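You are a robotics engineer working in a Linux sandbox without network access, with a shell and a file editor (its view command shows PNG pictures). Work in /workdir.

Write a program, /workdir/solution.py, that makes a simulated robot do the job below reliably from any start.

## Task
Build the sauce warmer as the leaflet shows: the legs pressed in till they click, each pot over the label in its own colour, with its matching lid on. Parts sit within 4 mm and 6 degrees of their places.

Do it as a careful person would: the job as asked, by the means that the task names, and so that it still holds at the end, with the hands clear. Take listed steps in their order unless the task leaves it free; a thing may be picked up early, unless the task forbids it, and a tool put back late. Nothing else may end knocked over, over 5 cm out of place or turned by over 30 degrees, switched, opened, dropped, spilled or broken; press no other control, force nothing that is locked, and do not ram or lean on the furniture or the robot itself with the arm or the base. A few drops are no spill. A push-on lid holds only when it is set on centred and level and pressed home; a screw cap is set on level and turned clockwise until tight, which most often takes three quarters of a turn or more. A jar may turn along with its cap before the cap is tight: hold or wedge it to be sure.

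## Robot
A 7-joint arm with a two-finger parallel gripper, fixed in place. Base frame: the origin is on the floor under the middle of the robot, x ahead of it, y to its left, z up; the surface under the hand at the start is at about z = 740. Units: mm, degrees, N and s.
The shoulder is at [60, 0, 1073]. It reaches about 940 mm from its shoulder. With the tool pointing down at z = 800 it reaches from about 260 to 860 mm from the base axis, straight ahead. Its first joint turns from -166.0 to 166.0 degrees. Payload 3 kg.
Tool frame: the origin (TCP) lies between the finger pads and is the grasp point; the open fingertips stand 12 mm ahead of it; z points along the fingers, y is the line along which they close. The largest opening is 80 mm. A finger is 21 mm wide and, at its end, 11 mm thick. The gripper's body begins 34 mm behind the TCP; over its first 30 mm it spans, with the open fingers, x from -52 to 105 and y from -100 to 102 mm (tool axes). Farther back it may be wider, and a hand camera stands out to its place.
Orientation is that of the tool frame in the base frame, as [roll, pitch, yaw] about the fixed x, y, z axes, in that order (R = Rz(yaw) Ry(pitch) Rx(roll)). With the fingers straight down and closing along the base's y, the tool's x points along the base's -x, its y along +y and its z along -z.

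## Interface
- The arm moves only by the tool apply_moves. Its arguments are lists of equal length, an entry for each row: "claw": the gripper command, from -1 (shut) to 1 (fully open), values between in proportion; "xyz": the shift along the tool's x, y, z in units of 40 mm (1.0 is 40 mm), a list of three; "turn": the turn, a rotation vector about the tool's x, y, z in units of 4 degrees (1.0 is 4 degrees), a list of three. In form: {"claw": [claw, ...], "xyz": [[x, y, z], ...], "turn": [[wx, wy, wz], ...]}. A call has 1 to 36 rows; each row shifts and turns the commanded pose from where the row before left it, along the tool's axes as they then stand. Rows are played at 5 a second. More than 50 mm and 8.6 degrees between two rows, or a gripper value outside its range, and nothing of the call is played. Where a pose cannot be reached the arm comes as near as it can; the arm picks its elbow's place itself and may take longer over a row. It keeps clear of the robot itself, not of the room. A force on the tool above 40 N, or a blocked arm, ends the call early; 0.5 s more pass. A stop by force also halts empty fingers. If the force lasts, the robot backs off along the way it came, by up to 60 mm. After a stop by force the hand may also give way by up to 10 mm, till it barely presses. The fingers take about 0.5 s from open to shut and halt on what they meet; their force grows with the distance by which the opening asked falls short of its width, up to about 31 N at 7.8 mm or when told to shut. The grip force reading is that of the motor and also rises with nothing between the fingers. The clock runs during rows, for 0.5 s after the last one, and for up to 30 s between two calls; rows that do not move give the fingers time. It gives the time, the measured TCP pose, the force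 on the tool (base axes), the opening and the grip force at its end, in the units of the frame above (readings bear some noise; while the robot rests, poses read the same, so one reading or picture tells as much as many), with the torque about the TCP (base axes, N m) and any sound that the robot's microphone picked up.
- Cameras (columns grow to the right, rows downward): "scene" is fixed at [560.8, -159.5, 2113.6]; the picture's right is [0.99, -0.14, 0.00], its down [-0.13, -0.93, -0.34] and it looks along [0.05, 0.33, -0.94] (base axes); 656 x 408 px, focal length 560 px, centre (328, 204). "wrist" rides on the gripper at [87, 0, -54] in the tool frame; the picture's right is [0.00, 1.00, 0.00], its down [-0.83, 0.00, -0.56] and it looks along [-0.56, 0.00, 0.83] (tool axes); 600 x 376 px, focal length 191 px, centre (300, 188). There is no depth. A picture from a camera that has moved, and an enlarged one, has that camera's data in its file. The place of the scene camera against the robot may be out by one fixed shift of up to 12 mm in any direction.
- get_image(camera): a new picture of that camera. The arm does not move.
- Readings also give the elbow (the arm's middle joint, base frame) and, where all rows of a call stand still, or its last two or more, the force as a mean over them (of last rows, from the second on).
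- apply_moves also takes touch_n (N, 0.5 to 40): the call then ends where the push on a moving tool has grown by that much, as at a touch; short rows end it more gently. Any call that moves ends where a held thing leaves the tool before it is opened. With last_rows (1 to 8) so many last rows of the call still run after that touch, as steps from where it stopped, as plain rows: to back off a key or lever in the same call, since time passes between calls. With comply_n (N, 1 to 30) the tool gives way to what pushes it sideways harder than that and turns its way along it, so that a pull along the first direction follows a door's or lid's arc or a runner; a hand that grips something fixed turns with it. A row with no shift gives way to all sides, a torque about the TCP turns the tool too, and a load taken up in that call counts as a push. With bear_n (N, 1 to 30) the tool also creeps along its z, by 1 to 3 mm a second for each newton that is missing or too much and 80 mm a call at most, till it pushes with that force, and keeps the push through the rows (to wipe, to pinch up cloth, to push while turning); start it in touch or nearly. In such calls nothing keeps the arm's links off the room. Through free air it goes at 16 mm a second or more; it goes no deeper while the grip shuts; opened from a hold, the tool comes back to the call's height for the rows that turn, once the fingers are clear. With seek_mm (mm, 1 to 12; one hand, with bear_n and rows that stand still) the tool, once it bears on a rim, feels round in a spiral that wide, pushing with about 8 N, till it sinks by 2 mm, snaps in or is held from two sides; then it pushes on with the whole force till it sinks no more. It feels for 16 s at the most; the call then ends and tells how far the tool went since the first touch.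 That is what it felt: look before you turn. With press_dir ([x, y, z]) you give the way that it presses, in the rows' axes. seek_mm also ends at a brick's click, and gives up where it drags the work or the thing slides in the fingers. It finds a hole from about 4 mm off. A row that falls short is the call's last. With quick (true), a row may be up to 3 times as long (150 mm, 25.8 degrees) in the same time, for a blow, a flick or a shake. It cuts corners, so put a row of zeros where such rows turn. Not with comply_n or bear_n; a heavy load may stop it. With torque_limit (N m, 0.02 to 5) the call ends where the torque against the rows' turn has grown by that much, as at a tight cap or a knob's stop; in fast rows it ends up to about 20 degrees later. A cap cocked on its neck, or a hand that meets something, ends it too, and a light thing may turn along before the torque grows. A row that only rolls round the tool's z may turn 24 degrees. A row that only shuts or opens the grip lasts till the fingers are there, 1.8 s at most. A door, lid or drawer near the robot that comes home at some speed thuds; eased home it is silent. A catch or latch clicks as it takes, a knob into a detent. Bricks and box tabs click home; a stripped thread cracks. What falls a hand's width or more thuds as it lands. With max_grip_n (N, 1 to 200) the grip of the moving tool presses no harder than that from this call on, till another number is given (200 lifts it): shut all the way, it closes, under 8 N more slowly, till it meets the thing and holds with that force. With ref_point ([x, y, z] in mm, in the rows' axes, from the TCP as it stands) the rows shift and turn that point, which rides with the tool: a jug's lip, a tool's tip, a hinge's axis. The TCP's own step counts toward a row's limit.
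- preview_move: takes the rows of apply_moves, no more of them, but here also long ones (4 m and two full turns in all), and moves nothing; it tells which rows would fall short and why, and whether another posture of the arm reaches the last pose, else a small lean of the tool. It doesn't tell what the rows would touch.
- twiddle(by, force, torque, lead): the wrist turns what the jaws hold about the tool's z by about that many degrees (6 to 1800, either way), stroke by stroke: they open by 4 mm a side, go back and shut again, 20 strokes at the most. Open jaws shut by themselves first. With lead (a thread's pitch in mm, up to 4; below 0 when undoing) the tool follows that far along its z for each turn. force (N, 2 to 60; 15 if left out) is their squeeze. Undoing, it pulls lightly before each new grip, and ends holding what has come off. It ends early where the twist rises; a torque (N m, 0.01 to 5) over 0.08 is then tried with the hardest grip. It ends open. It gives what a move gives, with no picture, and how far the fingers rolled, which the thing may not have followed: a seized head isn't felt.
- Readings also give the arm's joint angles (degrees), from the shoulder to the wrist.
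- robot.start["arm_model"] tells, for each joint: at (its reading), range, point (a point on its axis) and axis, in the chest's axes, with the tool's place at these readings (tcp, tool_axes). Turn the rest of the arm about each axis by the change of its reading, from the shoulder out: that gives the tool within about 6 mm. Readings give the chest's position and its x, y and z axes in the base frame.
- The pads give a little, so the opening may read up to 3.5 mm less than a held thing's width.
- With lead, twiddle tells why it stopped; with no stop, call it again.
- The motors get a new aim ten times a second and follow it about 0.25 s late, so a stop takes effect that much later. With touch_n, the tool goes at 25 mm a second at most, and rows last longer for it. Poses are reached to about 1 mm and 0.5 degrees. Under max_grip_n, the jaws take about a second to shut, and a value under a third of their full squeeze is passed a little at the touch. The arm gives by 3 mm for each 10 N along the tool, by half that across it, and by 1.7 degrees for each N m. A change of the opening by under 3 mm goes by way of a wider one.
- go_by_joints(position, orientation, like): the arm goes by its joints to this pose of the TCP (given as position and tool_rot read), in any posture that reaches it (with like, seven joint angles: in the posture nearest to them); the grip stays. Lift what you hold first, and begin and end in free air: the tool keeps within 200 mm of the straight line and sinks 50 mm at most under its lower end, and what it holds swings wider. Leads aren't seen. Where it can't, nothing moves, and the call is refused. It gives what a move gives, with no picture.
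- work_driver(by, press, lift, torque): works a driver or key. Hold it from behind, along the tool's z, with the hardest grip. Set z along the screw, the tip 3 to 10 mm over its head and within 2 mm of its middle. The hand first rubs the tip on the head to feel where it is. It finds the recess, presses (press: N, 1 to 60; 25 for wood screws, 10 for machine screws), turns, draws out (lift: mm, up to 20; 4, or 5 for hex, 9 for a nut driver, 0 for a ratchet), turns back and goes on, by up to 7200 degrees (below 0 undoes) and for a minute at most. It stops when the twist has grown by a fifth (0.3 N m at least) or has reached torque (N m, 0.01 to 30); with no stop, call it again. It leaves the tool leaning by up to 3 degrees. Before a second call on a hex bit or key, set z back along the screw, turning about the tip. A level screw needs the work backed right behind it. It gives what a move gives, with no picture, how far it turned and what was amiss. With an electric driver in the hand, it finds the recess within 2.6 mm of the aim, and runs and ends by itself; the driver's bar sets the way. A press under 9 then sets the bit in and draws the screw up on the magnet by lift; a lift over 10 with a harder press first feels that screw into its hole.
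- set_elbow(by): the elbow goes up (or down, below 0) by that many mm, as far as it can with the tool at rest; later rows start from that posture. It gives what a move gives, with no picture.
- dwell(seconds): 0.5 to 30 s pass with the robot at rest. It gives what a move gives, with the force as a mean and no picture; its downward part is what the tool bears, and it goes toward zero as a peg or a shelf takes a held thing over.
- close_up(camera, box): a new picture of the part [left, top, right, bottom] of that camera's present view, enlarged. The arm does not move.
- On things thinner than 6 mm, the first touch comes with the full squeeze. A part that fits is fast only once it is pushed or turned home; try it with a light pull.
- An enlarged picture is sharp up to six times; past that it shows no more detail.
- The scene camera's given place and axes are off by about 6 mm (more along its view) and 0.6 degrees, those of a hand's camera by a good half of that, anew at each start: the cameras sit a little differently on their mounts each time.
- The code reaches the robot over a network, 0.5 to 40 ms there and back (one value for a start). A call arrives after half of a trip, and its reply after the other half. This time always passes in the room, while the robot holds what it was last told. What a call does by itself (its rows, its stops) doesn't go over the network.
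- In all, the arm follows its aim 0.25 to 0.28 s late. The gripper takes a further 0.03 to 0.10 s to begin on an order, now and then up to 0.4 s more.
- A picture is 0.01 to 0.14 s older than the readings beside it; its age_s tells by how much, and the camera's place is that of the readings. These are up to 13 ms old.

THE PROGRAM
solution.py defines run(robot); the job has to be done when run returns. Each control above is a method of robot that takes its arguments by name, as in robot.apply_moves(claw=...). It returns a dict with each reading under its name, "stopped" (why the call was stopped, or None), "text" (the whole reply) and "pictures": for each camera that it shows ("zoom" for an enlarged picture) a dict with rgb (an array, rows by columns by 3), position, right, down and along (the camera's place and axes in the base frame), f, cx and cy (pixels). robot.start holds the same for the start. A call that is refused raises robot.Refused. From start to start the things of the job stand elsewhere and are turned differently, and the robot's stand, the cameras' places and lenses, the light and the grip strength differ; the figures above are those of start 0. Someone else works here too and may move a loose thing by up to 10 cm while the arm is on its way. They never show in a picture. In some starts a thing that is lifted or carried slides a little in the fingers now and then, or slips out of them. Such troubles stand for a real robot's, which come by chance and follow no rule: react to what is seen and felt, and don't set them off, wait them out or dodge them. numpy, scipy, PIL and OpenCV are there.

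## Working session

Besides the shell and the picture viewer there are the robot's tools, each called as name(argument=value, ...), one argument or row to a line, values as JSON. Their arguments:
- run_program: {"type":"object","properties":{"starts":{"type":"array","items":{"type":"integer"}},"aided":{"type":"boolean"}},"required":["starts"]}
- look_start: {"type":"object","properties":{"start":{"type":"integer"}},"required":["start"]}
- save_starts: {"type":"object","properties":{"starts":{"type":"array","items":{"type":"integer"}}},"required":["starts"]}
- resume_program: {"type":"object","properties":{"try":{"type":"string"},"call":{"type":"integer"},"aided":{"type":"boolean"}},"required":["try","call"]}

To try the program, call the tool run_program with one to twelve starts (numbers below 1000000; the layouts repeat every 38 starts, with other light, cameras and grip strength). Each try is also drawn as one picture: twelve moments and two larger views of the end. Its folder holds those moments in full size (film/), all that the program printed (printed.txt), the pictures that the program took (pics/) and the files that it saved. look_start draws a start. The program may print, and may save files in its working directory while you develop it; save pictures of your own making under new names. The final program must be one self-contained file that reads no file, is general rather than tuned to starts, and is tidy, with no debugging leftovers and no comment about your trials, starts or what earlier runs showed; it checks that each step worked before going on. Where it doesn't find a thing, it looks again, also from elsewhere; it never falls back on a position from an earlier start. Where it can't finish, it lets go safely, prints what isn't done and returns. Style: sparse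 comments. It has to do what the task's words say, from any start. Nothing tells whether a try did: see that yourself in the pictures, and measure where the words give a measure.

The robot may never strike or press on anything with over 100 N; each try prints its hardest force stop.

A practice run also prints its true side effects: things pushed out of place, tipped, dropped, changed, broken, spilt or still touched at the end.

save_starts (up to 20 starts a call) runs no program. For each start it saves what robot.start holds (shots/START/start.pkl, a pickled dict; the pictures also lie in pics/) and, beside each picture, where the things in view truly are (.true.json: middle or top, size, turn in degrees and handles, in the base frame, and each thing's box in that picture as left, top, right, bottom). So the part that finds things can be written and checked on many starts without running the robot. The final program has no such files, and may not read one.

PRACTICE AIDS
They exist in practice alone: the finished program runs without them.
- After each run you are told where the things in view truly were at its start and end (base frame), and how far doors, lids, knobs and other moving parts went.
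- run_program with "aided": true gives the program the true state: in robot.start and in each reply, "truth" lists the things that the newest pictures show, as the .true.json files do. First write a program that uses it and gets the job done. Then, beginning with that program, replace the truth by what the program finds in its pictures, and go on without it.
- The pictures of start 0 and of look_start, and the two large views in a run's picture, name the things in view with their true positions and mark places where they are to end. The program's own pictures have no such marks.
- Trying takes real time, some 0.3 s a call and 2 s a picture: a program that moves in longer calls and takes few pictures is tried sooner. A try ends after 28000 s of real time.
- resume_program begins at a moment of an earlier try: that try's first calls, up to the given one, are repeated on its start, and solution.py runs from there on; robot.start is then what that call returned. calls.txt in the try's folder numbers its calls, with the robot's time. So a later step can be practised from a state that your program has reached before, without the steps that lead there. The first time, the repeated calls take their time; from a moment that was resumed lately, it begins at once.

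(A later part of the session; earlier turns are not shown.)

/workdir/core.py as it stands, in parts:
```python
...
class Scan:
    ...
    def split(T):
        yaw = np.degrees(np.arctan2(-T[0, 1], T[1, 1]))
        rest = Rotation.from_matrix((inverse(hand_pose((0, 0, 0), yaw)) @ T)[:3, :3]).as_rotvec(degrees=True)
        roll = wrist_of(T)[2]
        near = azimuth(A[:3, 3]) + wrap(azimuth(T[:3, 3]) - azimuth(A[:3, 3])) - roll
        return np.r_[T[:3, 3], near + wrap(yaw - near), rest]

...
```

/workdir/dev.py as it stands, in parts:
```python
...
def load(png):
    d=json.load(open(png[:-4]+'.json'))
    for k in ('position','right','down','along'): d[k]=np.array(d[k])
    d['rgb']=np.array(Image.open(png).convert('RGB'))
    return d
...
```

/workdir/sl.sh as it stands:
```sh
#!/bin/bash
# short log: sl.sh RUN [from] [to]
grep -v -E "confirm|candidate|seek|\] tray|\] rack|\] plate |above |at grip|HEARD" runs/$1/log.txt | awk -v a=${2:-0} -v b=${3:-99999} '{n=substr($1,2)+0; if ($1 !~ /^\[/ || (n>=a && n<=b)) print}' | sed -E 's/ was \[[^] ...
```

```bash
cd /workdir && cat src/f_scout.py
```

```text
# ---------------------------------------------------------------- finding things

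SWEEPS = ([(35, 440, 0), (0, 440, 0), (-35, 440, 0), (-25, 650, 0), (0, 650, 0), (25, 650, 0)],
          [(48, 560, 80), (12, 540, 80), (-18, 540, -70), (-48, 560, -70)])
WARMER_LOOKS = ((0, 258, 0), (-85, 168, 0), (0, 128, 0), (90, 168, 0), (175, 178, 0), (175, 138, 20))
PART_LOOKS = ((-75, 125, 0), (0, 125, 0), (75, 125, 0))
SMALL = ("tealight", "pot", "lid")


def log(*a):
    pass


class Scout:
    """Keeps the picture of the world up to date."""

    def __init__(self, robot):
        self.arm, self.world = Arm(robot), World()
        scene = robot.start["pictures"]["scene"]
        position, along = np.array(scene["position"]), np.array(scene["along"])
        self.middle = position + along * (TABLE - position[2]) / along[2]
        self.chart = self.first_views = self.load = self.held = self.bound_for = None
        self.blanks = []

    def travel(self, goal, rest=2):
        load = None if self.load is None else self.load.beads(self.held)
        berths = [post(p.T, 75, p.solids()[-1][6]) for p in self.world.loose(*SMALL) if p is not self.load]
        solids = np.vstack([self.world.solids(self.load)] + berths)
        self.arm.move(route(self.arm.aim, goal, self.arm.gap, solids, load), 35, rest)

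    def survey(self):
        """Finds everything, or finds it again; looks from other places too if something is missing."""
        world, views = self.world, []
        for sweep in SWEEPS:
            for offset, radius, turn in sweep:
                yaw = azimuth(self.middle) + offset
                self.travel(hand_pose(apply(pose(*SHOULDER[:2], 1090, yaw), (radius, 0, 0)), yaw + turn))
                views.append(self.arm.look())
            if self.first_views is None:
                self.first_views = list(views)
                self.arm.eye.balance(views)
            if self.find_warmer(views):
                self.chart = Chart(list(views), world.base[:2, 3], 660, 3)
                self.find_trays(views)
                self.find_parts(views)
                if all(part.T is not None for part in world.parts):
                    return
        if world.base is None:
            raise Setback("the base wasn't found")

    def find_warmer(self, views):
        world = self.world
        if world.base is not None and self.check_warmer(self.nearest(views, world.base)):
            return True
        chart = Chart(views, self.middle, 640, 5)
        base, score = chart.find(BASE_TEMPLATE, np.arange(0, 360, 8))
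        leaflet, sure = chart.find(LEAFLET_TEMPLATE, np.arange(0, 360, 4))
        log('base', score, 'leaflet', sure)
        if score < 0.4:
            return False
        if sure > 0.4:
            world.leaflet = leaflet
        if world.base is not None:
            world.move_warmer(shifted(base, z=BASE_TOP) @ inverse(world.base))
            return self.check_warmer(self.look_round_warmer(), search=10)
        world.base = shifted(base, z=BASE_TOP)
        return self.calibrate(self.look_round_warmer())

    def look_round(self, place, looks, points, margin):
        """Close pictures of a place from several sides."""
        views, facing, solids = [], azimuth(place[:3, 3]), self.world.solids()
        for turn, height, tilt in looks:
            for lift, pull in sorted(grid(*[(0, 30, 60, 100, 150)] * 2), key=sum):
                T = hand_pose(apply(pose(*place[:3, 3], facing), (-pull, 0, height + lift)), facing + turn, tilt)
                if strain(T) < 3 and clearance(T[None], 80, solids)[0] > 25:
                    self.travel(T)
                    views.append(self.arm.look(apply(place, points), margin))
                    break
        return views

    def look_round_warmer(self):
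        return self.look_round(self.world.base, WARMER_LOOKS, grid((-145, 145), (-64, 64), (0,)), 8)

    def calibrate(self, views):
        """Measures the base and the camera's seat together, and reads the labels."""
        world = self.world
        world.base, found = fit(views, base_outline(), world.base, LEVEL, widths=(8, 7, 6, 5, 4, 3, 2, 1.5, 1, 1), calibrate=True)
        log('calibrated', found, self.arm.eye.mount, world.base[:3, 3], yaw_of(world.base))
        if found < 0.6:
            world.base, self.arm.eye.mount = None, np.zeros(6)
            return False
        labels = [apply(world.base, np.pad(patch(34, 6, k * PITCH, LABEL_ROW), ((0, 0), (0, 1)))) for k in (-1, 0, 1)]
        shares = {c: [sum(v.share(c, points) or 0 for v in views) for points in labels] for c in COLOURS}
        world.labels = max(permutations(COLOURS), key=lambda order: sum(shares[c][k] for k, c in enumerate(order)))
        log(world.labels)
        return True

    def find_trays(self, views):
        world, chart = self.world, Chart(views, self.world.base[:2, 3], 660, 4)
        world.trays = []
        for _ in range(2):
            tray, score = chart.find(TRAY_TEMPLATE, np.arange(0, 180, 6), chart.beyond(world.trays, 230))
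            log('tray', score, tray[:2, 3], yaw_of(tray))
            if score > 0.4:
                world.trays.append(tray)
        plate = world.every("plate")[0]
        if plate.seat is None and not self.confirm(plate, views):
            T, score = chart.find(plate_template(TABLE + 21), np.arange(0, 180, 6))
            plate.T = shifted(T, z=TABLE + 16)
            log('plate', score)
            if score < 0.4 or not self.confirm(plate, views):
                plate.T = None
        if plate.seat is None and plate.T is not None:
            rack, score = Chart(views, plate.T[:2, 3], 260, 2).find(RACK_TEMPLATE, yaw_of(plate.T) + np.arange(-6, 7, 3))
            rack, found = fit(self.nearest(views, rack, 3), RACK_OUTLINE, shifted(rack, z=TABLE + 26), LEVEL, 7)
            log('rack', score, found, (inverse(plate.T) @ rack)[:2, 3])
            if score > 0.4:
                world.rack = rack

    def find_parts(self, views):
        world = self.world
        open_pots = [pot for k, pot in world.seated("pot").items() if k not in world.seated("lid")]
        for part in world.loose(*SMALL) + open_pots:
            if part.fallen or not self.confirm(part, views):
                part.T = part.seat = None
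        for part in world.lost(*SMALL):
            if part.misses < 2:
                part.T = self.seek(part, views)
        spare = self.find_legs(views)
        for part in world.lost(*KINDS):
            self.hunt(part, views)
        if len(views) > len(SWEEPS[0]):
            for part in world.lost(*SMALL):
                part.T = self.seek(part, views)
            for leg, T in zip(world.lost("leg"), spare):
                leg.T = T

    def find_legs(self, views):
        """Finds the legs that stand in the rack; returns its other places, the likeliest first."""
        world = self.world
        if world.rack is None:
            return []
        places = [world.rack @ pose(x, 0, -18) for x in RACK_PLACES]
        log('legs', np.array([[fit(self.nearest(views, T, 3), OUTLINES["leg"], T, *a)[1] for T in places] for a in ((STANDING / 5,), (LEANING, 1.5))]).ravel())
        fits = sorted((max(fit(self.nearest(views, T, 3), OUTLINES["leg"], T, *how)[1] for how in ((STANDING / 5,), (LEANING, 1.5))), k)
                      for k, T in enumerate(places))
        for leg in world.every("leg"):
            if leg.seat is None:
                leg.T = places[fits.pop()[1]] if fits[-1][0] > 0.5 else None
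        return [places[k] for _, k in fits[::-1]]

    @staticmethod
    def nearest(views, T, n=2):
        views = [v for v in views if v.sees(v.project(T[None, None, :3, 3])).all()]
        return sorted(views, key=lambda v: apart(v.camera(), T))[:n]

    def confirm(self, part, views):
        if part.T is None:
            return False
        T, found = fit(self.nearest(views, part.T), OUTLINES[part.kind], part.T, LEVEL if part.kind == "plate" else STANDING, 4)
        log('confirm', part.name, found, T[:3, 3], (T - part.T)[:2, 3])
        if found > 0.5:
            part.T = T
        return found > 0.5

    def seek(self, part, views):
        taken = [p.T for p in self.world.parts if p.T is not None]
        best = (0.2, None)
        for _ in range(3):
            T, score = self.chart.find(part_template(part.kind, part.colour, TABLE + 2), allowed=self.chart.beyond(taken, 35))
            taken.append(T)
            if score > 0.3:
                T, found = fit(self.nearest(views, T), OUTLINES[part.kind], shifted(T, z=self.world.floor(T)), STANDING, 4)
                log('   candidate', part.name, score, found, T[:3, 3])
                best = max(best, (score * found * (found > 0.5), T), key=lambda b: b[0])
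        log('seek', part.name, best[0], None if best[1] is None else best[1][:3, 3])
        return best[1]

    def suspects(self, part, views):
        """The likeliest places for a part that has fallen, by colour and by what has changed."""
        world, places = self.world, list(self.blanks)
        for view, earlier in zip(views, self.first_views):
            view.compare(earlier)
        hulls = [p.hull(p.T) for p in world.parts if p.T is not None and p.kind != "plate"]
        chart = Chart([v.without(hulls) for v in views[:len(self.first_views)]], world.base[:2, 3], 660, 3)
        levels = [TABLE + 2, BASE_TOP] + [BASE_TOP + PLATE_SEAT + 5] * (len(world.seated("leg")) == 4)
        yaws = (0.0,) if part.kind in SMALL else np.arange(0, 180, 8)
        for _ in range(3):
            finds = [(*chart.find(fallen_template(part.kind, part.colour, z), yaws, chart.beyond(places, 55)), z) for z in levels]
            T, score, z = max(finds, key=lambda f: f[1])
            log('suspect', part.name, score, T[:2, 3], z)
            if score < 0.35:
                self.blanks = []
                break
            places.append(T)
            yield shifted(T, z=z)
        if self.bound_for is not None and self.bound_for[0] is part:
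            yield self.bound_for[1]

    def hunt(self, part, views):
        """Looks closely at each likely place for the part, which may be standing, leaning or lying."""
        spec, best = KINDS[part.kind], (0.48, None)
        rests = [(0, spec.middle, 0)] + [(lean, height, yaw) for lean, height in spec.rests
                                         for yaw in range(0, 360, 24 if part.kind in SMALL else 180)]
        for place in self.suspects(part, views):
            close = [v.vivid() for v in self.look_round(place, PART_LOOKS, [(0, 0, 20)], 150 if part.kind == "plate" else 65)]

            def fitted(T, search):
                return fit_about((0, 0, spec.middle), close, ALL_ROUND[part.kind], T, np.array(spec.doubt), search)

            floor, level = self.world.floor(place), place[2, 3]
            fits = [fitted(pose(*place[:2, 3], z + height, yaw_of(place) + yaw) @ pitched(lean) @ pose(z=-spec.middle), 13)
                    for z in [floor] + [level] * int(abs(level - floor) > 5) for lean, height, yaw in rests]
            T, found = max((fitted(T, 4) for T, _ in sorted(fits, key=lambda f: -f[1])[:3]), key=lambda f: f[1])
            log('hunt', part.name, found, apply(T, (0, 0, spec.middle)), lean_of(T), heading(T))
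            best = max(best, (found, T), key=lambda b: b[0])
            if found > 0.62:
                break
            self.blanks.append(place)
        if best[1] is not None:
            part.T, part.floor = best[1], self.world.floor(best[1])

    def load_hull(self):
        return [] if self.load is None else [self.load.hull(self.arm.tool @ self.held)]

    def pin_down(self, part, search=8, slack=0.0):
        """Measures a part from just above it; returns how far it was from where it was thought to be, or None."""
        outline = OUTLINES[part.kind]
        view = self.arm.look(apply(part.T, outline[:, :3]), search + 4).without(self.load_hull())
        T, found = fit([view], outline, part.T, LEVEL if part.kind == "plate" else STANDING, search)
        if part.kind == "leg" and found < 0.6:
            T, found = max((T, found), fit([view], outline, part.T, LEANING, 1.5), key=lambda f: f[1])
        log('pin', part.name, found, T[:3, 3], (T - part.T)[:2, 3], yaw_of(T))
        if found < 0.4:
            return None
        off = apart(T, part.T)
        if off > slack:
            part.T = T
        return off

    def check_warmer(self, views, slack=1.0, search=4):
        """Measures the warmer by its uppermost flat part and follows it if it has moved by more than slack."""
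        world = self.world
        plate = world.seated("plate").get(0)
        hulls = [p.hull(p.T) for kind in (("pot", "lid") if plate else ("leg",)) for p in world.seated(kind).values()]
        hulls += self.load_hull()
        if plate:
            before, outline = plate.T, plate_outline(pins=False)
        else:
            before = world.base
            outline = base_outline([k for k in range(4) if k not in world.seated("leg")],
                                   [k for k in range(3) if k not in world.seated("tealight")])
        T, found = fit([v.without(hulls) for v in views], outline, before, LEVEL * (1, 1, 1, 1, 1, 0.3), search)
        log('warmer', found, (T - before)[:2, 3], wrap(yaw_of(T) - yaw_of(before)))
        if found > 0.45 and max(apart(T @ pose(x), before @ pose(x)) for x in (-110, 110)) > slack:
            world.move_warmer(T @ inverse(before))
        return found > 0.45
```

```bash
cd /workdir && cat devlog.py && cat calls.py && ./sl.sh 029_start42 | tail -70; tail -30 runs/029_start40/calls.txt | cut -c1-260
```

```text
# ---- development logging only
np.set_printoptions(suppress=True, precision=2, linewidth=200)
import pickle as _pk, time as _time
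_LOG = open('log.txt', 'w'); _STATE = {'n': 0, 't': 0}; _CALLS = []
def log(*a):
    print(f"[{_STATE['n']} {_STATE['t']:.0f}s]", *[f'{x:.2f}' if isinstance(x, float) else x for x in a], file=_LOG, flush=True)
class _Spy:
    def __init__(s, r):
        s.r = r; s.start = r.start; s.Refused = r.Refused; s.known = []; s.note(r.start)
    def note(s, rep):
        p = rep.get('position')
        if p is not None: s.p = np.array(p); s.gap = rep['finger_gap']; _STATE['t'] = rep['t']
        T = rep.get('truth') or []
        for t in T:
            same = [k for k in s.known if k['name'] == t['name']]
            d = lambda k: np.linalg.norm(np.subtract(k['centre'], t['centre']))
            if same and min(map(d, same)) < 2.5 and min(same, key=d).get('tilt') == t.get('tilt'): continue
            far = np.linalg.norm(np.array(t['centre']) - s.p) > 70
            if same and far and (len(same) >= {'tealight': 3, 'warmer leg': 4}.get(t['name'], 1)): log('   TRUTH', t['name'], t['centre'], 'yaw', t.get('yaw'), 'tilt', t.get('tilt'), 'was', min(same, key=d)['centre'], 'tcp', s.p)
            if far: s.known.append(t)
    def __getattr__(s, name):
        def call(**kw):
            rep = getattr(s.r, name)(**kw); _STATE['n'] += 1
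            s.note(rep)
            if rep.get('stopped') and 'changed by as much' not in rep['stopped']: log('   STOP', rep['stopped'])
            if rep.get('heard'): log('   HEARD', rep['heard'])
            _CALLS.append((_STATE['n'], name, kw, {k: v for k, v in rep.items() if k not in ('pictures', 'text')}))
            return rep
        return call
_run = run
def run(robot):
    try:
        _run(_Spy(robot))
    finally:
        _pk.dump(_CALLS, open('calls.pkl', 'wb')); log('end')
_FITS = []; _fit = fit; _look = Arm.look; _NPIC = [0]
def _look2(self, *a, **k):
    v = _look(self, *a, **k); v.index = _NPIC[0]; v.gap = 80 if len(a) > 2 and a[2] else self.gap; _NPIC[0] += 1; return v
Arm.look = _look2
def fit(views, outline, start, *a, **k):
    import sys
    r = _fit(views, outline, start, *a, **k); fr = sys._getframe(1); part = fr.f_locals.get('part')
    if not views: return r
    _FITS.append(dict(who=fr.f_code.co_name, name=getattr(part, 'name', ''), kind=getattr(part, 'kind', ''), seat=getattr(part, 'seat', None), views=[(v.index, v.tool, v.gap) for v in views], outline=outline, start=start, args=a, kw=k, out=r,
                      mount=views[0].eye.mount.copy(), gain=views[0].eye.gain.copy(), n=_STATE['n']))
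    return r
_run2 = run
def run(robot):
    try:
        _run2(robot)
    finally:
        _pk.dump(_FITS, open('fits.pkl', 'wb'))
_run3 = run
def run(robot):
    try:
        _run3(robot)
    except Exception:
        import traceback; log('CRASH', traceback.format_exc()); print('CRASH')
import sys,pickle,numpy as np
np.set_printoptions(suppress=True,precision=1,linewidth=200)
d,a,b=sys.argv[1],int(sys.argv[2]),int(sys.argv[3])
for n,name,kw,r in pickle.load(open(f'runs/{d}/calls.pkl','rb')):
    if a<=n<=b:
        print(n,name,len(kw.get('claw',[])),{k:v for k,v in kw.items() if k not in('claw','xyz','turn')},r.get('t'),r.get('position'),r.get('tool_rot'),'F',r.get('ft_force'),r.get('wrist_torque'),'gap',r.get('finger_gap'),r.get('stopped') or '',r.get('heard') or '')
        if len(sys.argv)>4:
            for t in r.get('truth') or []:
                if sys.argv[4] in t['name']: print('      ',t['name'],t['centre'],t.get('yaw'),t.get('tilt'))
[349 576s] hunt leg 0.48 [ 94.32 514.03 751.44] 86.16 48.43
[349 576s] suspect leg 0.76 [ 94.49 513.36] 742.00
[355 589s] hunt leg 0.48 [ 93.33 512.77 751.17] 85.30 48.24
[355 589s] SETBACK there is no room to grip the leg
[370 612s] warmer 0.77 [ 0.07 -0.04] -0.03
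[370 612s] legs [0.13 0.11 0.12 0.21 0.18 0.2 0.18 0.17]
[370 612s] suspect leg 0.74 [-46.15 336.58] 762.00
[376 624s] hunt leg 0.23 [-58.38 334.86 778.64] 80.87 45.81
[376 624s] suspect leg 0.77 [ 92.97 512.08] 742.00
[382 638s] hunt leg 0.51 [ 93.13 512.92 750.37] 85.32 48.35
[382 638s] suspect leg 0.77 [ 92.97 512.08] 742.00
[388 651s] hunt leg 0.45 [ 93.19 513.08 750.62] 86.10 48.55
[388 651s] SETBACK there is no room to grip the leg
[403 673s] warmer 0.76 [-0.11 -0.08] -0.05
[403 673s] legs [0.14 0.07 0.15 0.21 0.17 0.21 0.15 0.14]
[403 673s] suspect leg 0.87 [-29.47 610.1 ] 762.00
[409 685s] hunt leg 0.28 [-43.48 604.91 759.28] 95.18 -134.14
[409 685s] suspect leg 0.76 [ 94.66 513.4 ] 742.00
[415 699s] hunt leg 0.42 [ 92.32 511.55 752.1 ] 86.40 -131.79
[415 699s] suspect leg 0.76 [ 94.66 513.4 ] 742.00
[421 712s] hunt leg 0.45 [ 94.31 514.13 751.17] 85.66 48.18
[429 728s] warmer 0.77 [-0.3 0.14] -0.07
[429 728s] legs [0.11 0.16 0.13 0.25 0.16 0.27 0.22 0.19]
[429 728s] suspect leg 0.76 [ 94.66 513.4 ] 742.00
[435 743s] hunt leg 0.44 [ 93.49 512.76 752.34] 87.24 46.86
[435 743s] suspect leg 0.76 [ 94.66 513.4 ] 742.00
[441 755s] hunt leg 0.48 [ 94.33 513.86 751.29] 84.10 47.71
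[441 755s] suspect leg 0.76 [ 94.66 513.4 ] 742.00
[447 768s] hunt leg 0.49 [ 94.48 513.92 752.02] 84.69 47.74
[447 768s] SETBACK there is no room to grip the leg
[455 782s] SETBACK a move ended early (the pose wasn't reached)
[470 803s] warmer 0.78 [-0.07 0.19] -0.04
[470 803s] legs [0.09 0.07 0.08 0.23 0.19 0.21 0.17 0.14]
[470 803s] suspect leg 0.78 [114.28 535.93] 742.00
[476 814s] hunt leg 0.44 [110.75 532.85 750.06] 88.14 -132.96
[476 814s] suspect leg 0.78 [114.28 535.93] 742.00
[482 827s] hunt leg 0.44 [111.49 524.67 763.8 ] 78.37 -127.82
[482 827s] suspect leg 0.78 [114.28 535.93] 742.00
[488 840s] hunt leg 0.44 [110.45 523.18 764.08] 79.92 -128.15
[496 856s] warmer 0.76 [-0.39 0.39] 0.03
[496 856s] legs [0.14 0.18 0.13 0.25 0.19 0.19 0.13 0.2 ]
[496 856s] suspect leg 0.78 [114.28 535.93] 742.00
[502 870s] hunt leg 0.44 [110.65 532.74 750.34] 88.13 -132.92
[502 870s] suspect leg 0.78 [114.28 535.93] 742.00
[508 883s] hunt leg 0.42 [114.93 536.47 751.8 ] 84.22 48.08
[508 883s] suspect leg 0.78 [114.28 535.93] 742.00
[514 896s] hunt leg 0.42 [110.92 523.76 764.2 ] 78.96 -128.05
[514 896s] grip leg 0.02 tilt -0.00 [559.03 0.98] 28
[516 900s] pin leg 0.19 [178.94 634.8 748. ] [-0.55 0.35] 48.26
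[516 900s] SETBACK the leg isn't where it was
[531 920s] warmer 0.77 [-0.08 0.16] -0.08
[531 920s] legs [0.09 0.09 0.08 0.22 0.19 0.18 0.17 0.19]
[531 920s] suspect leg 0.76 [114.08 535.83] 742.00
[537 932s] hunt leg 0.46 [113.42 526.53 763.92] 79.43 -127.90
[537 932s] suspect leg 0.76 [114.08 535.83] 742.00
[543 945s] hunt leg 0.46 [111.42 524.52 763.36] 79.42 -127.80
[543 945s] suspect leg 0.76 [114.08 535.83] 742.00
[549 957s] hunt leg 0.40 [110.38 531.42 752.42] 84.32 48.08
[557 974s] warmer 0.76 [-0.43 0.5 ] -0.05
[557 974s] legs [0.13 0.2 0.13 0.27 0.16 0.15 0.14 0.21]
[557 974s] suspect leg 0.76 [114.08 535.83] 742.00
[563 988s] hunt leg 0.44 [115.32 537.19 752.38] 84.31 48.22
[563 988s] suspect leg 0.76 [114.08 535.83] 742.00
[569 1001s] hunt leg 0.46 [108.72 520.77 764.51] 81.34 -127.85
[569 1001s] suspect leg 0.76 [114.08 535.83] 742.00
[575 1014s] hunt leg 0.46 [106.11 527.67 750.67] 88.55 -132.90
[575 1014s] grip leg 0.02 tilt -0.00 [558.98 0.93] 28
[577 1018s] pin leg 0.17 [179.27 634.69 748. ] [-0.24 0.3 ] 48.32
[577 1018s] SETBACK the leg isn't where it was
[580 1022s] end
401 543.6 s apply_moves
402 543.6 s get_image
403 546.2 s apply_moves
404 546.2 s get_image
405 549.1 s apply_moves
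406 549.1 s get_image
407 552.4 s apply_moves
408 553.9 s apply_moves
409 555.0 s apply_moves
410 555.7 s apply_moves
411 558.2 s apply_moves
412 558.2 s get_image
413 561.0 s apply_moves
414 561.7 s apply_moves
415 562.8 s apply_moves
416 563.7 s apply_moves
417 566.5 s apply_moves
418 566.5 s get_image
419 569.3 s apply_moves
420 569.3 s get_image
421 572.0 s apply_moves
422 572.1 s get_image
423 574.6 s apply_moves
424 574.6 s get_image
425 577.6 s apply_moves
426 577.6 s get_image
427 580.0 s apply_moves
428 580.7 s apply_moves
429 581.8 s apply_moves
430 583.1 s apply_moves
```

```bash
cd /workdir && ./sl.sh 029_start42 0 350 | tail -62; python3 calls.py 029_start40 309 325 | cut -c1-230
```

```text
[151 204s] suspect leg 0.88 [ 50.56 726.72] 742.00
[157 217s] hunt leg 0.33 [ 56.93 735.77 759.35] 92.78 47.29
[157 217s] suspect leg 0.87 [ -7.18 662.17] 742.00
[163 229s] hunt leg 0.32 [ -2.03 670.25 760.32] 83.80 45.76
[163 229s] suspect leg 0.87 [-55.21 608.17] 742.00
[169 241s] hunt leg 0.30 [-57.89 608.8 758.03] 81.37 -128.04
[175 254s] hunt leg 0.30 [365.25 292.07 768.23] 85.07 -45.25
[183 273s] warmer 0.81 [-0.59 0.38] 0.04
[183 273s] legs [0.11 0.17 0.13 0.79 0.14 0.21 0.15 0.8 ]
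[183 273s] suspect leg 0.74 [110.39 531.52] 742.00
[189 287s] hunt leg 0.48 [100.44 521.2 750.67] 88.49 -132.74
[189 287s] suspect leg 0.66 [150.03 576.37] 742.00
[195 300s] hunt leg 0.43 [161.93 578.71 758.74] 81.25 -136.25
[195 300s] suspect leg 0.88 [ 61.28 738.74] 742.00
[201 312s] hunt leg 0.31 [ 56.67 735.46 761.32] 86.48 -130.54
[207 325s] hunt leg 0.31 [363.65 295.39 762.48] 83.43 139.66
[207 325s] grip leg 0.01 tilt -0.00 [559.22 0.97] 28
[209 331s] pin leg 0.92 [180.95 633.43 748. ] [ 1.25 -1.16] 48.35
[218 344s] hold leg 0.87 [0.03 0.52 0.38] [-0.01 -0.02 0. ]
[219 344s] warmer 0.90 [-0.17 1.22] -0.03
[222 348s] set leg True [-0.32 -0.28 1.58] False
[223 350s] pressed leg [-0.12 -0.68 0.28] True
[225 354s] TRUTH warmer leg [380.0, 290.0, 800.0] yaw 101.00 tilt 0 tcp [380.6 291.5 895.4]
[226 354s] pin leg 0.81 [379.75 290.48 748. ] [-0.79 -0.47] 40.01
[226 354s] grip leg 0.02 tilt -0.00 [460.13 2.46] 28
[228 357s] pin leg 0.20 [100.01 545.17 748. ] [0.05 0.25] 47.97
[228 357s] SETBACK the leg isn't where it was
[243 377s] warmer 0.77 [-0.29 -1.25] -0.15
[243 377s] legs [0.11 0.07 0.06 0.19 0.18 0.2 0.2 0.16]
[243 377s] suspect leg 0.86 [ 49.54 725.24] 742.00
[249 389s] hunt leg 0.34 [ 56.55 736.95 759.26] 83.21 45.25
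[249 389s] suspect leg 0.87 [ -6.96 662.18] 742.00
[255 401s] hunt leg 0.37 [ -7.12 669.72 752.03] 92.05 -132.62
[255 401s] suspect leg 0.86 [-42.9 621.76] 742.00
[261 413s] hunt leg 0.31 [-55.22 612.66 756.9 ] 80.31 44.09
[269 429s] warmer 0.76 [-0.35 0.2 ] 0.04
[269 429s] legs [0.1 0.19 0.15 0.23 0.19 0.12 0.22 0.19]
[269 429s] suspect leg 0.75 [ 93.64 511.93] 742.00
[275 444s] hunt leg 0.45 [ 94.46 514.12 750.51] 86.63 48.73
[275 444s] suspect leg 0.71 [130.39 553.77] 742.00
[281 456s] hunt leg 0.39 [125.96 545.8 756.34] 78.43 46.62
[281 456s] suspect leg 0.87 [ 61.53 738.74] 742.00
[287 468s] hunt leg 0.30 [ 56.71 735.68 761.32] 86.60 -130.58
[287 468s] grip leg 0.02 tilt -0.00 [559.06 0.96] 28
[289 473s] pin leg 0.21 [179.19 634.76 748. ] [-0.41 0.3 ] 48.16
[289 473s] SETBACK the leg isn't where it was
[304 493s] warmer 0.79 [-0.06 -0.06] -0.01
[304 493s] legs [0.11 0.07 0.08 0.19 0.22 0.18 0.19 0.18]
[304 493s] suspect leg 0.75 [ 92.92 511.84] 742.00
[310 505s] hunt leg 0.40 [ 94.92 514.35 751.93] 84.65 48.01
[310 505s] suspect leg 0.75 [ 92.92 511.84] 742.00
[316 517s] hunt leg 0.47 [ 93.02 512.78 750.64] 86.39 48.68
[316 517s] suspect leg 0.75 [ 92.92 511.84] 742.00
[322 530s] hunt leg 0.48 [ 92.93 512.75 750.76] 86.51 48.67
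[322 530s] SETBACK there is no room to grip the leg
[337 552s] warmer 0.79 [0.04 0.04] -0.07
[337 552s] legs [0.11 0.08 0.12 0.19 0.19 0.22 0.17 0.13]
[337 552s] suspect leg 0.76 [ 94.49 513.36] 742.00
[343 564s] hunt leg 0.48 [ 85.16 503.42 748.91] 90.94 -132.01
[343 564s] suspect leg 0.76 [ 94.49 513.36] 742.00
[349 576s] hunt leg 0.48 [ 94.32 514.03 751.44] 86.16 48.43
[349 576s] suspect leg 0.76 [ 94.49 513.36] 742.00
309 close_up 0 {'camera': 'wrist', 'box': [43, 0, 465, 264]} None None None F None None gap None  
310 apply_moves 1 {} 419.7 [528.0, 354.3, 973.8] [-179.9, -0.1, -68.0] F [0.1, -0.1, 0.4] [0.05, 0.01, 0.03] gap 29.0  
311 apply_moves 3 {'max_grip_n': 200} 420.8 [528.0, 354.3, 973.8] [-179.9, -0.1, -68.0] F [0.5, -0.3, -0.8] [-0.03, 0.03, 0.06] gap 33.7  
312 apply_moves 2 {} 421.7 [527.8, 354.8, 993.0] [-179.9, -0.1, -68.1] F [1.0, 0.0, 0.3] [-0.02, -0.02, 0.0] gap 33.7  
313 apply_moves 11 {} 424.4 [302.2, 367.0, 1088.1] [-180.0, 0.3, -123.6] F [-1.1, 0.1, -0.4] [-0.04, 0.0, -0.03] gap 79.6  
314 get_image 0 {'camera': 'wrist'} None None None F None None gap None  
315 apply_moves 11 {} 427.2 [466.6, 162.0, 1090.9] [180.0, 0.1, -158.5] F [0.6, 0.7, 0.5] [0.0, 0.05, -0.02] gap 79.6  
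316 get_image 0 {'camera': 'wrist'} None None None F None None gap None  
317 apply_moves 11 {} 430.0 [487.2, -101.4, 1089.0] [179.7, 0.2, 166.4] F [0.4, -0.4, 0.9] [0.03, -0.01, 0.0] gap 79.6  
318 get_image 0 {'camera': 'wrist'} None None None F None None gap None  
319 apply_moves 10 {} 432.5 [710.9, -39.3, 1091.9] [180.0, 0.2, 176.4] F [-0.3, 1.0, 0.5] [-0.02, 0.02, 0.03] gap 79.6  
320 get_image 0 {'camera': 'wrist'} None None None F None None gap None  
321 apply_moves 12 {} 435.5 [662.4, 237.2, 1087.8] [-180.0, 0.3, -158.4] F [-0.1, 0.8, 0.5] [-0.02, -0.03, 0.01] gap 79.6  
322 get_image 0 {'camera': 'wrist'} None None None F None None gap None  
323 apply_moves 12 {} 438.1 [524.4, 444.7, 1089.6] [180.0, 0.2, -136.3] F [1.6, 0.3, 0.8] [0.02, 0.02, -0.03] gap 79.6  
324 apply_moves 1 {} 438.9 [524.4, 444.6, 1089.8] [180.0, 0.2, -136.2] F [0.4, 0.3, 0.4] [0.02, 0.02, -0.02] gap 79.6  
325 apply_moves 3 {'max_grip_n': 200} 440.0 [524.4, 444.6, 1089.8] [180.0, 0.2, -136.2] F [0.8, -0.4, -0.2] [-0.01, 0.02, 0.01] gap 79.6  
```

```bash
cd /workdir && python3 - <<'E'
import pickle,numpy as np
C=pickle.load(open('runs/029_start40/calls.pkl','rb'))
for n,name,kw,r in C:
    if name=='apply_moves' and (n<14 or 305<=n<=340):
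        print(n,r['position'],r['tool_rot'],r.get('joint_angles') or r.get('joint angles'),r.get('elbow'),r.get('stopped'))
print([ (k,v) for k,v in C[322][3].items() if k!='truth'])
E
./sl.sh 029_start42 0 150 | tail -40
```

```text
1 [302.2, 367.4, 1088.6] [-179.9, 0.2, -123.4] [56.7, -19.5, -0.1, 136.8, -0.2, 62.5, 0.2] [48.5, -20.7, 1400.3] None
3 [464.7, 164.4, 1089.3] [179.8, -0.1, -158.4] [39.2, -20.8, -15.9, 137.0, -6.0, 63.2, 5.4] [45.0, -42.9, 1397.1] None
5 [487.2, -104.8, 1092.5] [179.8, 0.0, 166.7] [21.5, -23.4, -32.3, 135.9, -13.3, 64.8, 10.5] [19.0, -63.5, 1387.9] None
7 [709.0, -38.3, 1086.9] [179.7, -0.1, 176.7] [22.7, 19.9, -30.7, 92.6, 10.9, 70.6, -6.8] [238.2, 28.7, 1345.0] None
9 [661.7, 238.2, 1088.8] [-179.8, -0.1, -158.6] [39.4, 17.8, -20.5, 93.4, 6.3, 70.0, -3.7] [207.8, 83.0, 1351.4] None
11 [509.0, 471.7, 1090.0] [180.0, -0.1, -133.3] [52.4, 17.7, -6.9, 92.1, 2.2, 70.4, -1.7] [172.4, 133.4, 1349.4] None
13 [521.2, 343.3, 1018.7] [180.0, -0.1, -143.0] [46.8, 7.8, -10.5, 116.8, 1.7, 55.6, -1.5] [155.0, 79.7, 1372.6] None
306 [528.1, 356.6, 974.6] [180.0, 0.1, -142.7] [98.9, 30.2, -67.4, 114.8, 33.6, 57.4, -22.3] [105.8, 195.0, 1330.9] None
308 [528.0, 354.4, 973.8] [-179.9, -0.1, -68.0] [88.3, 21.3, -54.4, 116.1, 21.6, 53.1, -89.5] [131.0, 156.5, 1348.5] None
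310 [528.0, 354.3, 973.8] [-179.9, -0.1, -68.0] [88.3, 21.3, -54.4, 116.1, 21.6, 53.1, -89.4] [131.0, 156.5, 1348.5] None
311 [528.0, 354.3, 973.8] [-179.9, -0.1, -68.0] [88.3, 21.3, -54.4, 116.1, 21.6, 53.1, -89.4] [131.0, 156.5, 1348.5] None
312 [527.8, 354.8, 993.0] [-179.9, -0.1, -68.1] [89.2, 19.3, -55.4, 115.3, 19.2, 55.0, -87.8] [131.2, 149.5, 1356.4] None
313 [302.2, 367.0, 1088.1] [-180.0, 0.3, -123.6] [99.7, -25.7, -39.2, 136.5, -17.7, 64.7, 14.7] [125.3, -71.6, 1387.8] None
315 [466.6, 162.0, 1090.9] [180.0, 0.1, -158.5] [78.1, -32.3, -49.9, 135.7, -26.1, 68.5, 21.6] [97.2, -132.4, 1369.2] None
317 [487.2, -101.4, 1089.0] [179.7, 0.2, 166.4] [54.3, -40.9, -58.0, 134.7, -35.2, 73.1, 28.9] [14.7, -182.7, 1340.8] None
319 [710.9, -39.3, 1091.9] [180.0, 0.2, 176.4] [123.6, -35.5, -111.0, 90.3, -33.8, 77.6, 20.0] [236.7, -128.0, 1315.0] None
321 [662.4, 237.2, 1087.8] [-180.0, 0.3, -158.4] [145.7, -37.8, -106.9, 91.8, -36.9, 78.0, 21.8] [280.7, -57.5, 1309.0] None
323 [524.4, 444.7, 1089.6] [180.0, 0.2, -136.3] [163.9, -55.1, -90.2, 90.9, -55.2, 89.2, 30.7] [332.3, 7.8, 1253.8] None
324 [524.4, 444.6, 1089.8] [180.0, 0.2, -136.2] [163.8, -55.1, -90.2, 90.9, -55.2, 89.2, 30.7] [332.3, 7.8, 1253.8] None
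325 [524.4, 444.6, 1089.8] [180.0, 0.2, -136.2] [163.8, -55.1, -90.2, 90.9, -55.2, 89.2, 30.7] [332.3, 7.8, 1253.8] None
326 [526.1, 442.4, 1100.8] [180.0, 0.1, -136.8] [163.9, -50.6, -92.8, 90.1, -50.6, 87.6, 28.9] [322.1, 7.7, 1268.6] None
327 [302.4, 367.2, 1079.5] [-179.8, 0.4, -123.8] [135.4, -54.4, -63.7, 134.0, -47.8, 81.5, 38.6] [280.0, -112.2, 1288.6] None
329 [465.7, 158.2, 1082.0] [179.9, 0.5, -158.7] [104.0, -62.6, -63.6, 133.7, -53.0, 87.8, 42.4] [196.4, -238.5, 1250.3] None
331 [483.4, -104.0, 1079.9] [179.7, 0.2, 166.2] [73.9, -71.1, -63.7, 132.8, -58.3, 94.7, 46.3] [49.9, -297.3, 1210.4] None
333 [706.1, -40.1, 1082.0] [179.8, 0.2, 176.2] [117.5, -62.2, -85.9, 90.0, -62.1, 93.3, 33.2] [259.2, -205.5, 1225.8] None
335 [665.5, 237.4, 1081.1] [179.8, 0.1, -159.0] [143.1, -61.8, -86.7, 89.2, -61.7, 93.1, 32.9] [329.8, -98.9, 1226.8] None
337 [524.5, 445.5, 1083.3] [-180.0, 0.4, -136.2] [163.7, -55.2, -90.7, 91.6, -55.4, 88.2, 30.8] [330.7, 3.8, 1249.3] None
338 [524.4, 445.1, 1083.2] [-180.0, 0.4, -136.3] [163.6, -55.2, -90.7, 91.7, -55.4, 88.1, 30.9] [330.7, 3.8, 1249.3] None
339 [524.4, 445.1, 1083.2] [-180.0, 0.4, -136.3] [163.6, -55.2, -90.7, 91.7, -55.4, 88.1, 30.9] [330.7, 3.8, 1249.3] None
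340 [524.8, 444.0, 1095.6] [179.9, 0.4, -136.2] [163.7, -54.4, -90.1, 90.5, -54.6, 89.2, 30.3] [329.6, 7.8, 1260.2] None
[('stopped', None), ('t', 438.1), ('position', [524.4, 444.7, 1089.6]), ('tool_rot', [180.0, 0.2, -136.3]), ('ft_force', [1.6, 0.3, 0.8]), ('wrist_torque', [0.02, 0.02, -0.03]), ('finger_gap', 79.6), ('grip_force', 0.1), ('joint angles', [163.9, -55.1, -90.2, 90.9, -55.2, 89.2, 30.7]), ('elbow', [332.3, 7.8, 1253.8]), ('out of reach, approached as far as the arm can', 'row 9 (row 9: joint 1 at its end (1 is at the shoulder); short by 5.0 mm and 0.0 degrees)'), ("joints allow a turn about the tool's z of", [90.0, -240.0]), ('chest position', [0.3, -0.1, 1073.0]), ('chest axes', [[1.0, 0.0, 0.0], [0.0, 1.0, 0.0], [0.0, 0.0, 1.0]])]
[59 84s] pin tealight 0.70 [315.81 402.08 756. ] [-1.24 -0.34] 99.88
[59 84s] grip tealight 1.44 tilt -0.00 [362.33 46.75] 52
[61 88s] pin tealight 1.00 [448.87 197.01 744. ] [-0.3 0.83] 0.00
[65 93s] pin tealight 0.70 [449.9 196.84 744. ] [ 1.04 -0.16] 0.00
[70 99s] hold tealight 0.91 [ 0.45 0.43 -0.36] [ 0. -1.89 -0. ]
[71 99s] warmer 1.00 [-0.52 0.5 ] 0.10
[73 102s] set tealight True [ 0.34 -0.07 0. ] False
[75 105s] TRUTH tealight [376.0, 344.0, 764.0] yaw 88.00 tilt 0 tcp [373.9 344.7 847. ]
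[76 105s] pin tealight 0.83 [375.36 344.98 756. ] [0.31 0.8 ] -0.12
[76 105s] grip leg 0.02 tilt -0.00 [404.29 0.05] 28
[78 109s] pin leg 0.83 [ 73.95 490.21 748. ] [-0.58 0.11] 48.25
[86 119s] hold leg 0.77 [0.53 0.96 0.42] [ 0.22 -0.41 -0. ]
[87 119s] warmer 0.98 [-0.08 -0.06] 0.03
[90 124s] set leg True [ 0.35 -0.58 0.62] True
[92 127s] TRUTH warmer leg [206.0, 466.0, 800.0] yaw 124.00 tilt 0 tcp [204.6 464.9 897.3]
[93 127s] pin leg 0.88 [204.9 465.57 748. ] [-0.35 -0.79] 74.88
[93 127s] grip leg 0.02 tilt -0.00 [451.41 0.93] 28
[95 129s] pin leg 0.85 [114.12 534.76 748. ] [-0.36 -0.1 ] 48.25
[103 139s] hold leg 0.90 [0.45 0.44 0.07] [-0.12 -0.35 0. ]
[104 139s] warmer 0.98 [-0.29 -0.54] 0.10
[108 144s] set leg True [-0.37 0.04 12.97] False
[109 147s] pressed leg [-0.07 -0.46 0.37] True
[111 151s] TRUTH warmer leg [253.0, 514.0, 800.0] yaw 125.00 tilt 0 tcp [254.3 514.2 895.2]
[112 151s] pin leg 0.85 [252.97 513.99 748. ] [-0.61 -0.49] 69.88
[112 151s] grip leg 0.02 tilt -0.00 [500.87 2.49] 28
[114 153s] pin leg 0.89 [154.12 578.94 748. ] [-0.32 -0.69] 48.25
[121 164s] hold leg 0.47 [ -2.8 -1.49 -11.44] [-0.93 2.2 0. ]
[122 164s] hold leg 0.41 [-5.26 -1.04 -2.16] [-0.55 3.97 0.02]
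[122 164s] SETBACK the leg sits badly in the fingers
[125 171s] TRUTH warmer plate [43.0, 637.0, 758.0] yaw 48.00 tilt 0 tcp [153.4 580.5 860.6]
[125 171s] TRUTH warmer leg [186.0, 630.0, 800.0] yaw 138.00 tilt 1 tcp [153.4 580.5 860.6]
[125 171s] TRUTH green leg tray [69.0, 614.0, 753.0] yaw -42.00 tilt 0 tcp [153.4 580.5 860.6]
[126 171s] hold leg 0.29 [-1.44 0.67 -3.47] [0.36 1.13 0. ]
[127 171s] hold leg 0.66 [-22.32 -2.6 4.06] [-1. 17.9 0.13]
[128 173s] TRUTH warmer leg [183.0, 632.0, 800.0] yaw 138.00 tilt 0 tcp [153.9 578.4 846.6]
[132 177s] hold leg 0.25 [ 0.34 0.63 -6.28] [-0.07 -0.27 0. ]
[133 177s] hold leg 0.58 [-18.93 -2.78 -11.84] [-0.88 13.14 0.08]
[134 179s] TRUTH warmer plate [40.0, 638.0, 758.0] yaw 48.00 tilt 0 tcp [155.1 576.7 860.9]
[134 179s] TRUTH green leg tray [66.0, 616.0, 753.0] yaw -42.00 tilt 0 tcp [155.1 576.7 860.9]
[136 183s] TRUTH warmer leg [205.0, 606.0, 750.0] yaw -42.00 tilt 90 tcp [155. 578. 841.3]
```

```bash
cd /workdir && python3 calls.py 029_start42 113 137 "warmer leg" | cut -c1-200 | awk '!/^   /{print; next} {print}' | grep -v -E "\[(20[56]|25[234]|19[345])\.0, (46|51|62)" | cut -c1-190; cat t_hl.py
```

```text
113 apply_moves 6 {} 153.1 [155.6, 579.7, 896.6] [179.8, 0.0, -101.9] F [0.3, 0.2, 0.2] [0.01, 0.0, -0.02] gap 28.1  
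       warmer leg [155.0, 579.0, 800.0] 138.0 0
114 close_up 0 {'camera': 'wrist', 'box': [225, 149, 374, 243]} None None None F None None gap None  
       warmer leg [155.0, 579.0, 800.0] 138.0 0
115 apply_moves 3 {} 154.3 [154.1, 579.6, 871.4] [179.8, 0.0, -101.9] F [-0.2, -0.4, -0.2] [0.01, 0.0, -0.03] gap 28.1  
       warmer leg [155.0, 579.0, 800.0] 138.0 0
116 apply_moves 10 {'touch_n': 5} 156.8 [153.9, 580.6, 825.8] [179.8, 0.0, -101.9] F [-0.2, -0.1, 0.1] [0.01, 0.0, 0.04] gap 28.1  
       warmer leg [155.0, 579.0, 800.0] 138.0 0
117 apply_moves 3 {'max_grip_n': 200} 158.2 [153.9, 580.6, 825.9] [179.9, 0.0, -101.9] F [0.6, -0.4, 1.1] [-0.02, -0.04, 0.01] gap 11.1  
       warmer leg [154.0, 579.0, 800.0] 138.0 0
118 apply_moves 6 {} 159.9 [154.2, 579.9, 873.7] [179.8, 0.0, -101.9] F [-0.6, 0.6, -0.7] [0.01, 0.0, -0.01] gap 10.6  
       warmer leg [155.0, 579.0, 827.0] 145.0 1
119 apply_moves 15 {} 163.5 [381.8, 291.4, 871.9] [-179.9, 0.1, -140.1] F [0.4, 0.1, -0.7] [0.01, -0.02, 0.01] gap 10.6  
       warmer leg [382.0, 290.0, 826.0] 106.0 2
120 apply_moves 1 {} 164.2 [381.7, 291.6, 871.9] [-179.9, 0.1, -140.1] F [0.5, -0.6, -1.2] [0.0, 0.0, 0.04] gap 10.6  
       warmer leg [382.0, 290.0, 826.0] 106.0 2
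121 close_up 0 {'camera': 'wrist', 'box': [128, 156, 471, 371]} None None None F None None gap None  
       warmer leg [382.0, 290.0, 826.0] 106.0 2
122 close_up 0 {'camera': 'wrist', 'box': [89, 112, 509, 376]} None None None F None None gap None  
       warmer leg [382.0, 290.0, 826.0] 106.0 2
123 apply_moves 1 {} 165.9 [381.7, 291.6, 871.9] [-179.9, 0.1, -140.1] F [-1.2, 0.3, -1.3] [0.02, 0.05, 0.0] gap 10.6  
       warmer leg [382.0, 290.0, 826.0] 106.0 2
124 apply_moves 4 {} 167.2 [381.7, 292.0, 911.7] [-179.9, 0.1, -140.1] F [0.0, 0.2, -0.3] [0.03, 0.03, 0.01] gap 10.6  
       warmer leg [382.0, 291.0, 865.0] 107.0 1
125 apply_moves 16 {} 171.0 [153.4, 580.5, 860.6] [-179.8, -0.1, -101.6] F [1.5, -0.2, -0.6] [-0.08, -0.17, 0.04] gap 10.7  
       warmer leg [154.0, 575.0, 814.0] 148.0 9
       warmer leg [186.0, 630.0, 800.0] 138.0 1
126 close_up 0 {'camera': 'wrist', 'box': [128, 158, 466, 370]} None None None F None None gap None  
       warmer leg [154.0, 575.0, 814.0] 148.0 9
       warmer leg [186.0, 630.0, 800.0] 138.0 1
127 close_up 0 {'camera': 'wrist', 'box': [89, 115, 505, 376]} None None None F None None gap None  
       warmer leg [154.0, 575.0, 814.0] 148.0 9
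       warmer leg [184.0, 631.0, 800.0] 138.0 1
128 apply_moves 4 {} 173.4 [153.9, 578.4, 846.6] [179.9, 17.8, -101.8] F [1.0, -1.8, -0.1] [-0.07, -0.1, 0.03] gap 11.0  
       warmer leg [155.0, 575.0, 801.0] 152.0 10
       warmer leg [183.0, 632.0, 800.0] 138.0 0
129 apply_moves 2 {} 174.3 [154.1, 579.3, 847.1] [179.9, 17.8, -101.8] F [1.4, -1.4, -0.7] [-0.11, -0.14, 0.03] gap 11.0  
       warmer leg [155.0, 575.0, 801.0] 152.0 10
       warmer leg [183.0, 632.0, 800.0] 138.0 0
130 apply_moves 14 {'touch_n': 5} 175.9 [153.9, 579.9, 841.2] [180.0, 17.9, -101.7] F [-0.2, -0.1, -1.0] [0.02, -0.03, 0.0] gap 11.0 stopped in row 5: the force on the tool changed by as muc
       warmer leg [154.0, 575.0, 796.0] 152.0 12
       warmer leg [183.0, 632.0, 800.0] 138.0 0
131 apply_moves 2 {} 176.9 [153.9, 578.3, 860.3] [179.9, 17.9, -101.7] F [-0.1, 0.2, -0.5] [-0.01, 0.0, -0.03] gap 11.0  
       warmer leg [154.0, 573.0, 815.0] 152.0 12
       warmer leg [183.0, 632.0, 800.0] 138.0 0
132 close_up 0 {'camera': 'wrist', 'box': [105, 129, 489, 370]} None None None F None None gap None  
       warmer leg [154.0, 573.0, 815.0] 152.0 12
       warmer leg [183.0, 632.0, 800.0] 138.0 0
133 close_up 0 {'camera': 'wrist', 'box': [63, 83, 529, 376]} None None None F None None gap None  
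       warmer leg [154.0, 573.0, 815.0] 152.0 12
       warmer leg [183.0, 632.0, 800.0] 138.0 0
134 apply_moves 3 {} 179.1 [155.1, 576.7, 860.9] [-179.7, 30.8, -101.4] F [2.6, -1.2, -0.2] [-0.1, -0.14, 0.0] gap 11.0  
       warmer leg [157.0, 579.0, 816.0] 152.0 4
       warmer leg [182.0, 633.0, 800.0] 138.0 0
135 apply_moves 14 {'touch_n': 5} 181.8 [155.0, 578.1, 841.3] [-179.9, 30.9, -101.5] F [0.3, 0.2, 0.0] [-0.04, -0.03, 0.02] gap 11.0 stopped in row 11: the force on the tool changed by as mu
       warmer leg [157.0, 579.0, 796.0] 153.0 7
       warmer leg [181.0, 633.0, 800.0] 138.0 0
136 apply_moves 3 {'max_grip_n': 200} 183.1 [155.0, 578.0, 841.3] [-179.9, 30.9, -101.5] F [0.0, 0.2, -0.4] [-0.01, 0.04, 0.0] gap 25.6  
       warmer leg [205.0, 606.0, 750.0] -42.0 90
       warmer leg [181.0, 633.0, 800.0] 138.0 0
137 apply_moves 7 {} 185.0 [156.6, 578.1, 910.4] [-179.9, 30.9, -101.5] F [-0.8, -0.2, 0.0] [0.05, 0.01, 0.03] gap 25.6  
       warmer leg [205.0, 606.0, 750.0] -42.0 90
       warmer leg [181.0, 633.0, 800.0] 138.0 0
from devv import *
import sys
ims=[]
for spec in sys.argv[1:]:
    d,ns=spec.split(':'); ns=[int(n) for n in ns.split(',')]
    F=[f for f in fits('runs/'+d,ns=ns) if f['n'] in ns and f['who']=='fit_about']
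    for n in ns:
        G=[f for f in F if f['n']==n]
        print(d,n,[round(f['out'][1],2) for f in G])
        f=max(G,key=lambda f:f['out'][1]); g=G[0]
        ims+=[draw(f['V'][0],f['outline'],f['out'][0]),draw(g['V'][0],g['outline'],g['start'])]
tile(ims,'tmp/h.png',2,.6)
```

```bash
cd /workdir && cp -r src tmp/src_v4 && cat > solution.py <<'E'
import numpy as np
def run(robot):
    s = robot.start
    def show(tag, r): print(tag, r['t'], r['position'], r['tool_rot'], r['joint angles'], r['elbow'], r['stopped'], r['text'][:150].replace('\n', ' | '))
    r = robot.dwell(seconds=0.5); show('start', r)
    r = robot.set_elbow(by=150); show('up', r)
    r = robot.set_elbow(by=150); show('up', r)
    r = robot.apply_moves(claw=[1], xyz=[[0,0,0]], turn=[[0,0,0]]); show('rest', r)
    az = np.degrees(np.arctan2(r['position'][1], r['position'][0]-60))
    try:
        r = robot.go_by_joints(position=r['position'], orientation=r['tool_rot'], like=[az, 0, 0, 120, 0, 60, 0]); show('joints', r)
    except robot.Refused as e: print('refused', e)
    r = robot.apply_moves(claw=[1], xyz=[[0,0,0]], turn=[[0,0,0]]); show('rest', r)
E
python3 - <<'E'
import pickle,glob,numpy as np
np.set_printoptions(suppress=True,precision=0,linewidth=200)
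for d in sorted(glob.glob('/workdir/runs/02[3-9]*')):
    try: C=pickle.load(open(d+'/calls.pkl','rb'))
    except: continue
    J=np.array([r['joint angles'] for n,_,_,r in C if 'joint angles' in r]); E=np.array([r['elbow'] for n,_,_,r in C if 'elbow' in r]); P=np.array([r['position'] for n,_,_,r in C if 'elbow' in r])
    az=np.arctan2(P[:,1],P[:,0]-60); lat=-(E[:,0]-60)*np.sin(az)+E[:,1]*np.cos(az)
    oor=[(n,v[:60]) for n,_,_,r in C for k,v in r.items() if k.startswith('out of reach')]
    print(d[-12:],'lat',np.array([lat.min(),lat.max()]),'J1',np.array([J[:,0].min(),J[:,0].max()]),'J3',np.array([J[:,2].min(),J[:,2].max()]),len(oor),oor[:1])
E
grep -h inspect runs/02*/log.txt | awk '{gsub(/[\[\]]/," "); print $6,$7,$8,$9,$10}' | python3 -c "
import sys,numpy as np
A=np.array([l.split() for l in sys.stdin],float); print(len(A)); print(np.percentile(A[:,0],[0,5,50])); print(np.percentile(np.hypot(A[:,1],A[:,2]),[50,90,100]),np.percentile(A[:,3],[0,50,100]),np.percentile(A[:,4],[50,90,100]))"
```

```text
/023_start37 lat [ 7. 17.] J1 [53. 60.] J3 [-6. -5.] 0 []
/024_start39 lat [-83.  56.] J1 [43. 96.] J3 [-38.   6.] 0 []
/025_start39 lat [-96.  65.] J1 [ 44. 113.] J3 [-38.  28.] 0 []
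/026_start39 lat [-85. 122.] J1 [ 45. 125.] J3 [-58.  15.] 2 [(38, 'row 6 (row 6: joint 5, 6 at its end (1 is at the shoulder); ')]
/026_start40 lat [-99.  77.] J1 [-5. 74.] J3 [-32.  21.] 0 []
/026_start41 lat [-76.  56.] J1 [-2. 73.] J3 [-35.  22.] 2 [(53, 'row 18 (row 18: the arm is stretched; short by 3.0 mm and 7.')]
/026_start43 lat [-170.   70.] J1 [16. 81.] J3 [-7. 57.] 0 []
/026_start44 lat [-50.  73.] J1 [ 46. 162.] J3 [-50.  25.] 2 [(51, "row 3 (row 3: the arm would meet the robot's body; short by ")]
/026_start46 lat [-183.  124.] J1 [-74.  -8.] J3 [-1. 73.] 0 []
/027_start37 lat [-292.  212.] J1 [-97. 100.] J3 [-42. 142.] 0 []
/027_start40 lat [-189.  173.] J1 [-107.   88.] J3 [-37. 143.] 0 []
/027_start43 lat [-294.  106.] J1 [-87.  71.] J3 [ -1. 139.] 0 []
/028_start38 lat [-124.   59.] J1 [-3. 48.] J3 [-3. 54.] 0 []
/028_start39 lat [-85.  67.] J1 [46. 95.] J3 [-39.   3.] 0 []
/028_start40 lat [-208.  192.] J1 [-112.   88.] J3 [-40. 144.] 0 []
/028_start41 lat [-269.  216.] J1 [-121.   70.] J3 [-35. 143.] 0 []
/028_start43 lat [-169.  135.] J1 [-68.  83.] J3 [ -1. 142.] 0 []
/028_start44 lat [-46.  77.] J1 [ 44. 124.] J3 [-34.  26.] 0 []
/028_start46 lat [-152.   95.] J1 [-55.  14.] J3 [11. 64.] 0 []
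/028_start48 lat [-214.  201.] J1 [-138.   55.] J3 [-32. 144.] 0 []
029_start100 lat [-216.   39.] J1 [-56.  43.] J3 [-12.  73.] 0 []
029_start107 lat [-90.  41.] J1 [12. 61.] J3 [-13.  44.] 0 []
/029_start37 lat [-55. 133.] J1 [ 17. 148.] J3 [-97.  10.] 0 []
/029_start40 lat [-298.  180.] J1 [  1. 164.] J3 [-111.   16.] 14 [(323, 'row 9 (row 9: joint 1 at its end (1 is at the shoulder); sho')]
/029_start42 lat [-291.  163.] J1 [-90.  95.] J3 [-22. 143.] 0 []
/029_start58 lat [-63.  35.] J1 [12. 72.] J3 [-23.  30.] 0 []
/029_start59 lat [-123.   71.] J1 [-1. 60.] J3 [-0. 57.] 0 []
/029_start96 lat [-93.  47.] J1 [ 7. 63.] J3 [-9. 45.] 0 []
21
[0.57 0.57 0.7 ]
[2.42       3.71614047 3.94897455] [-1.08 -0.44  1.78] [0.85 4.05 4.41]
```

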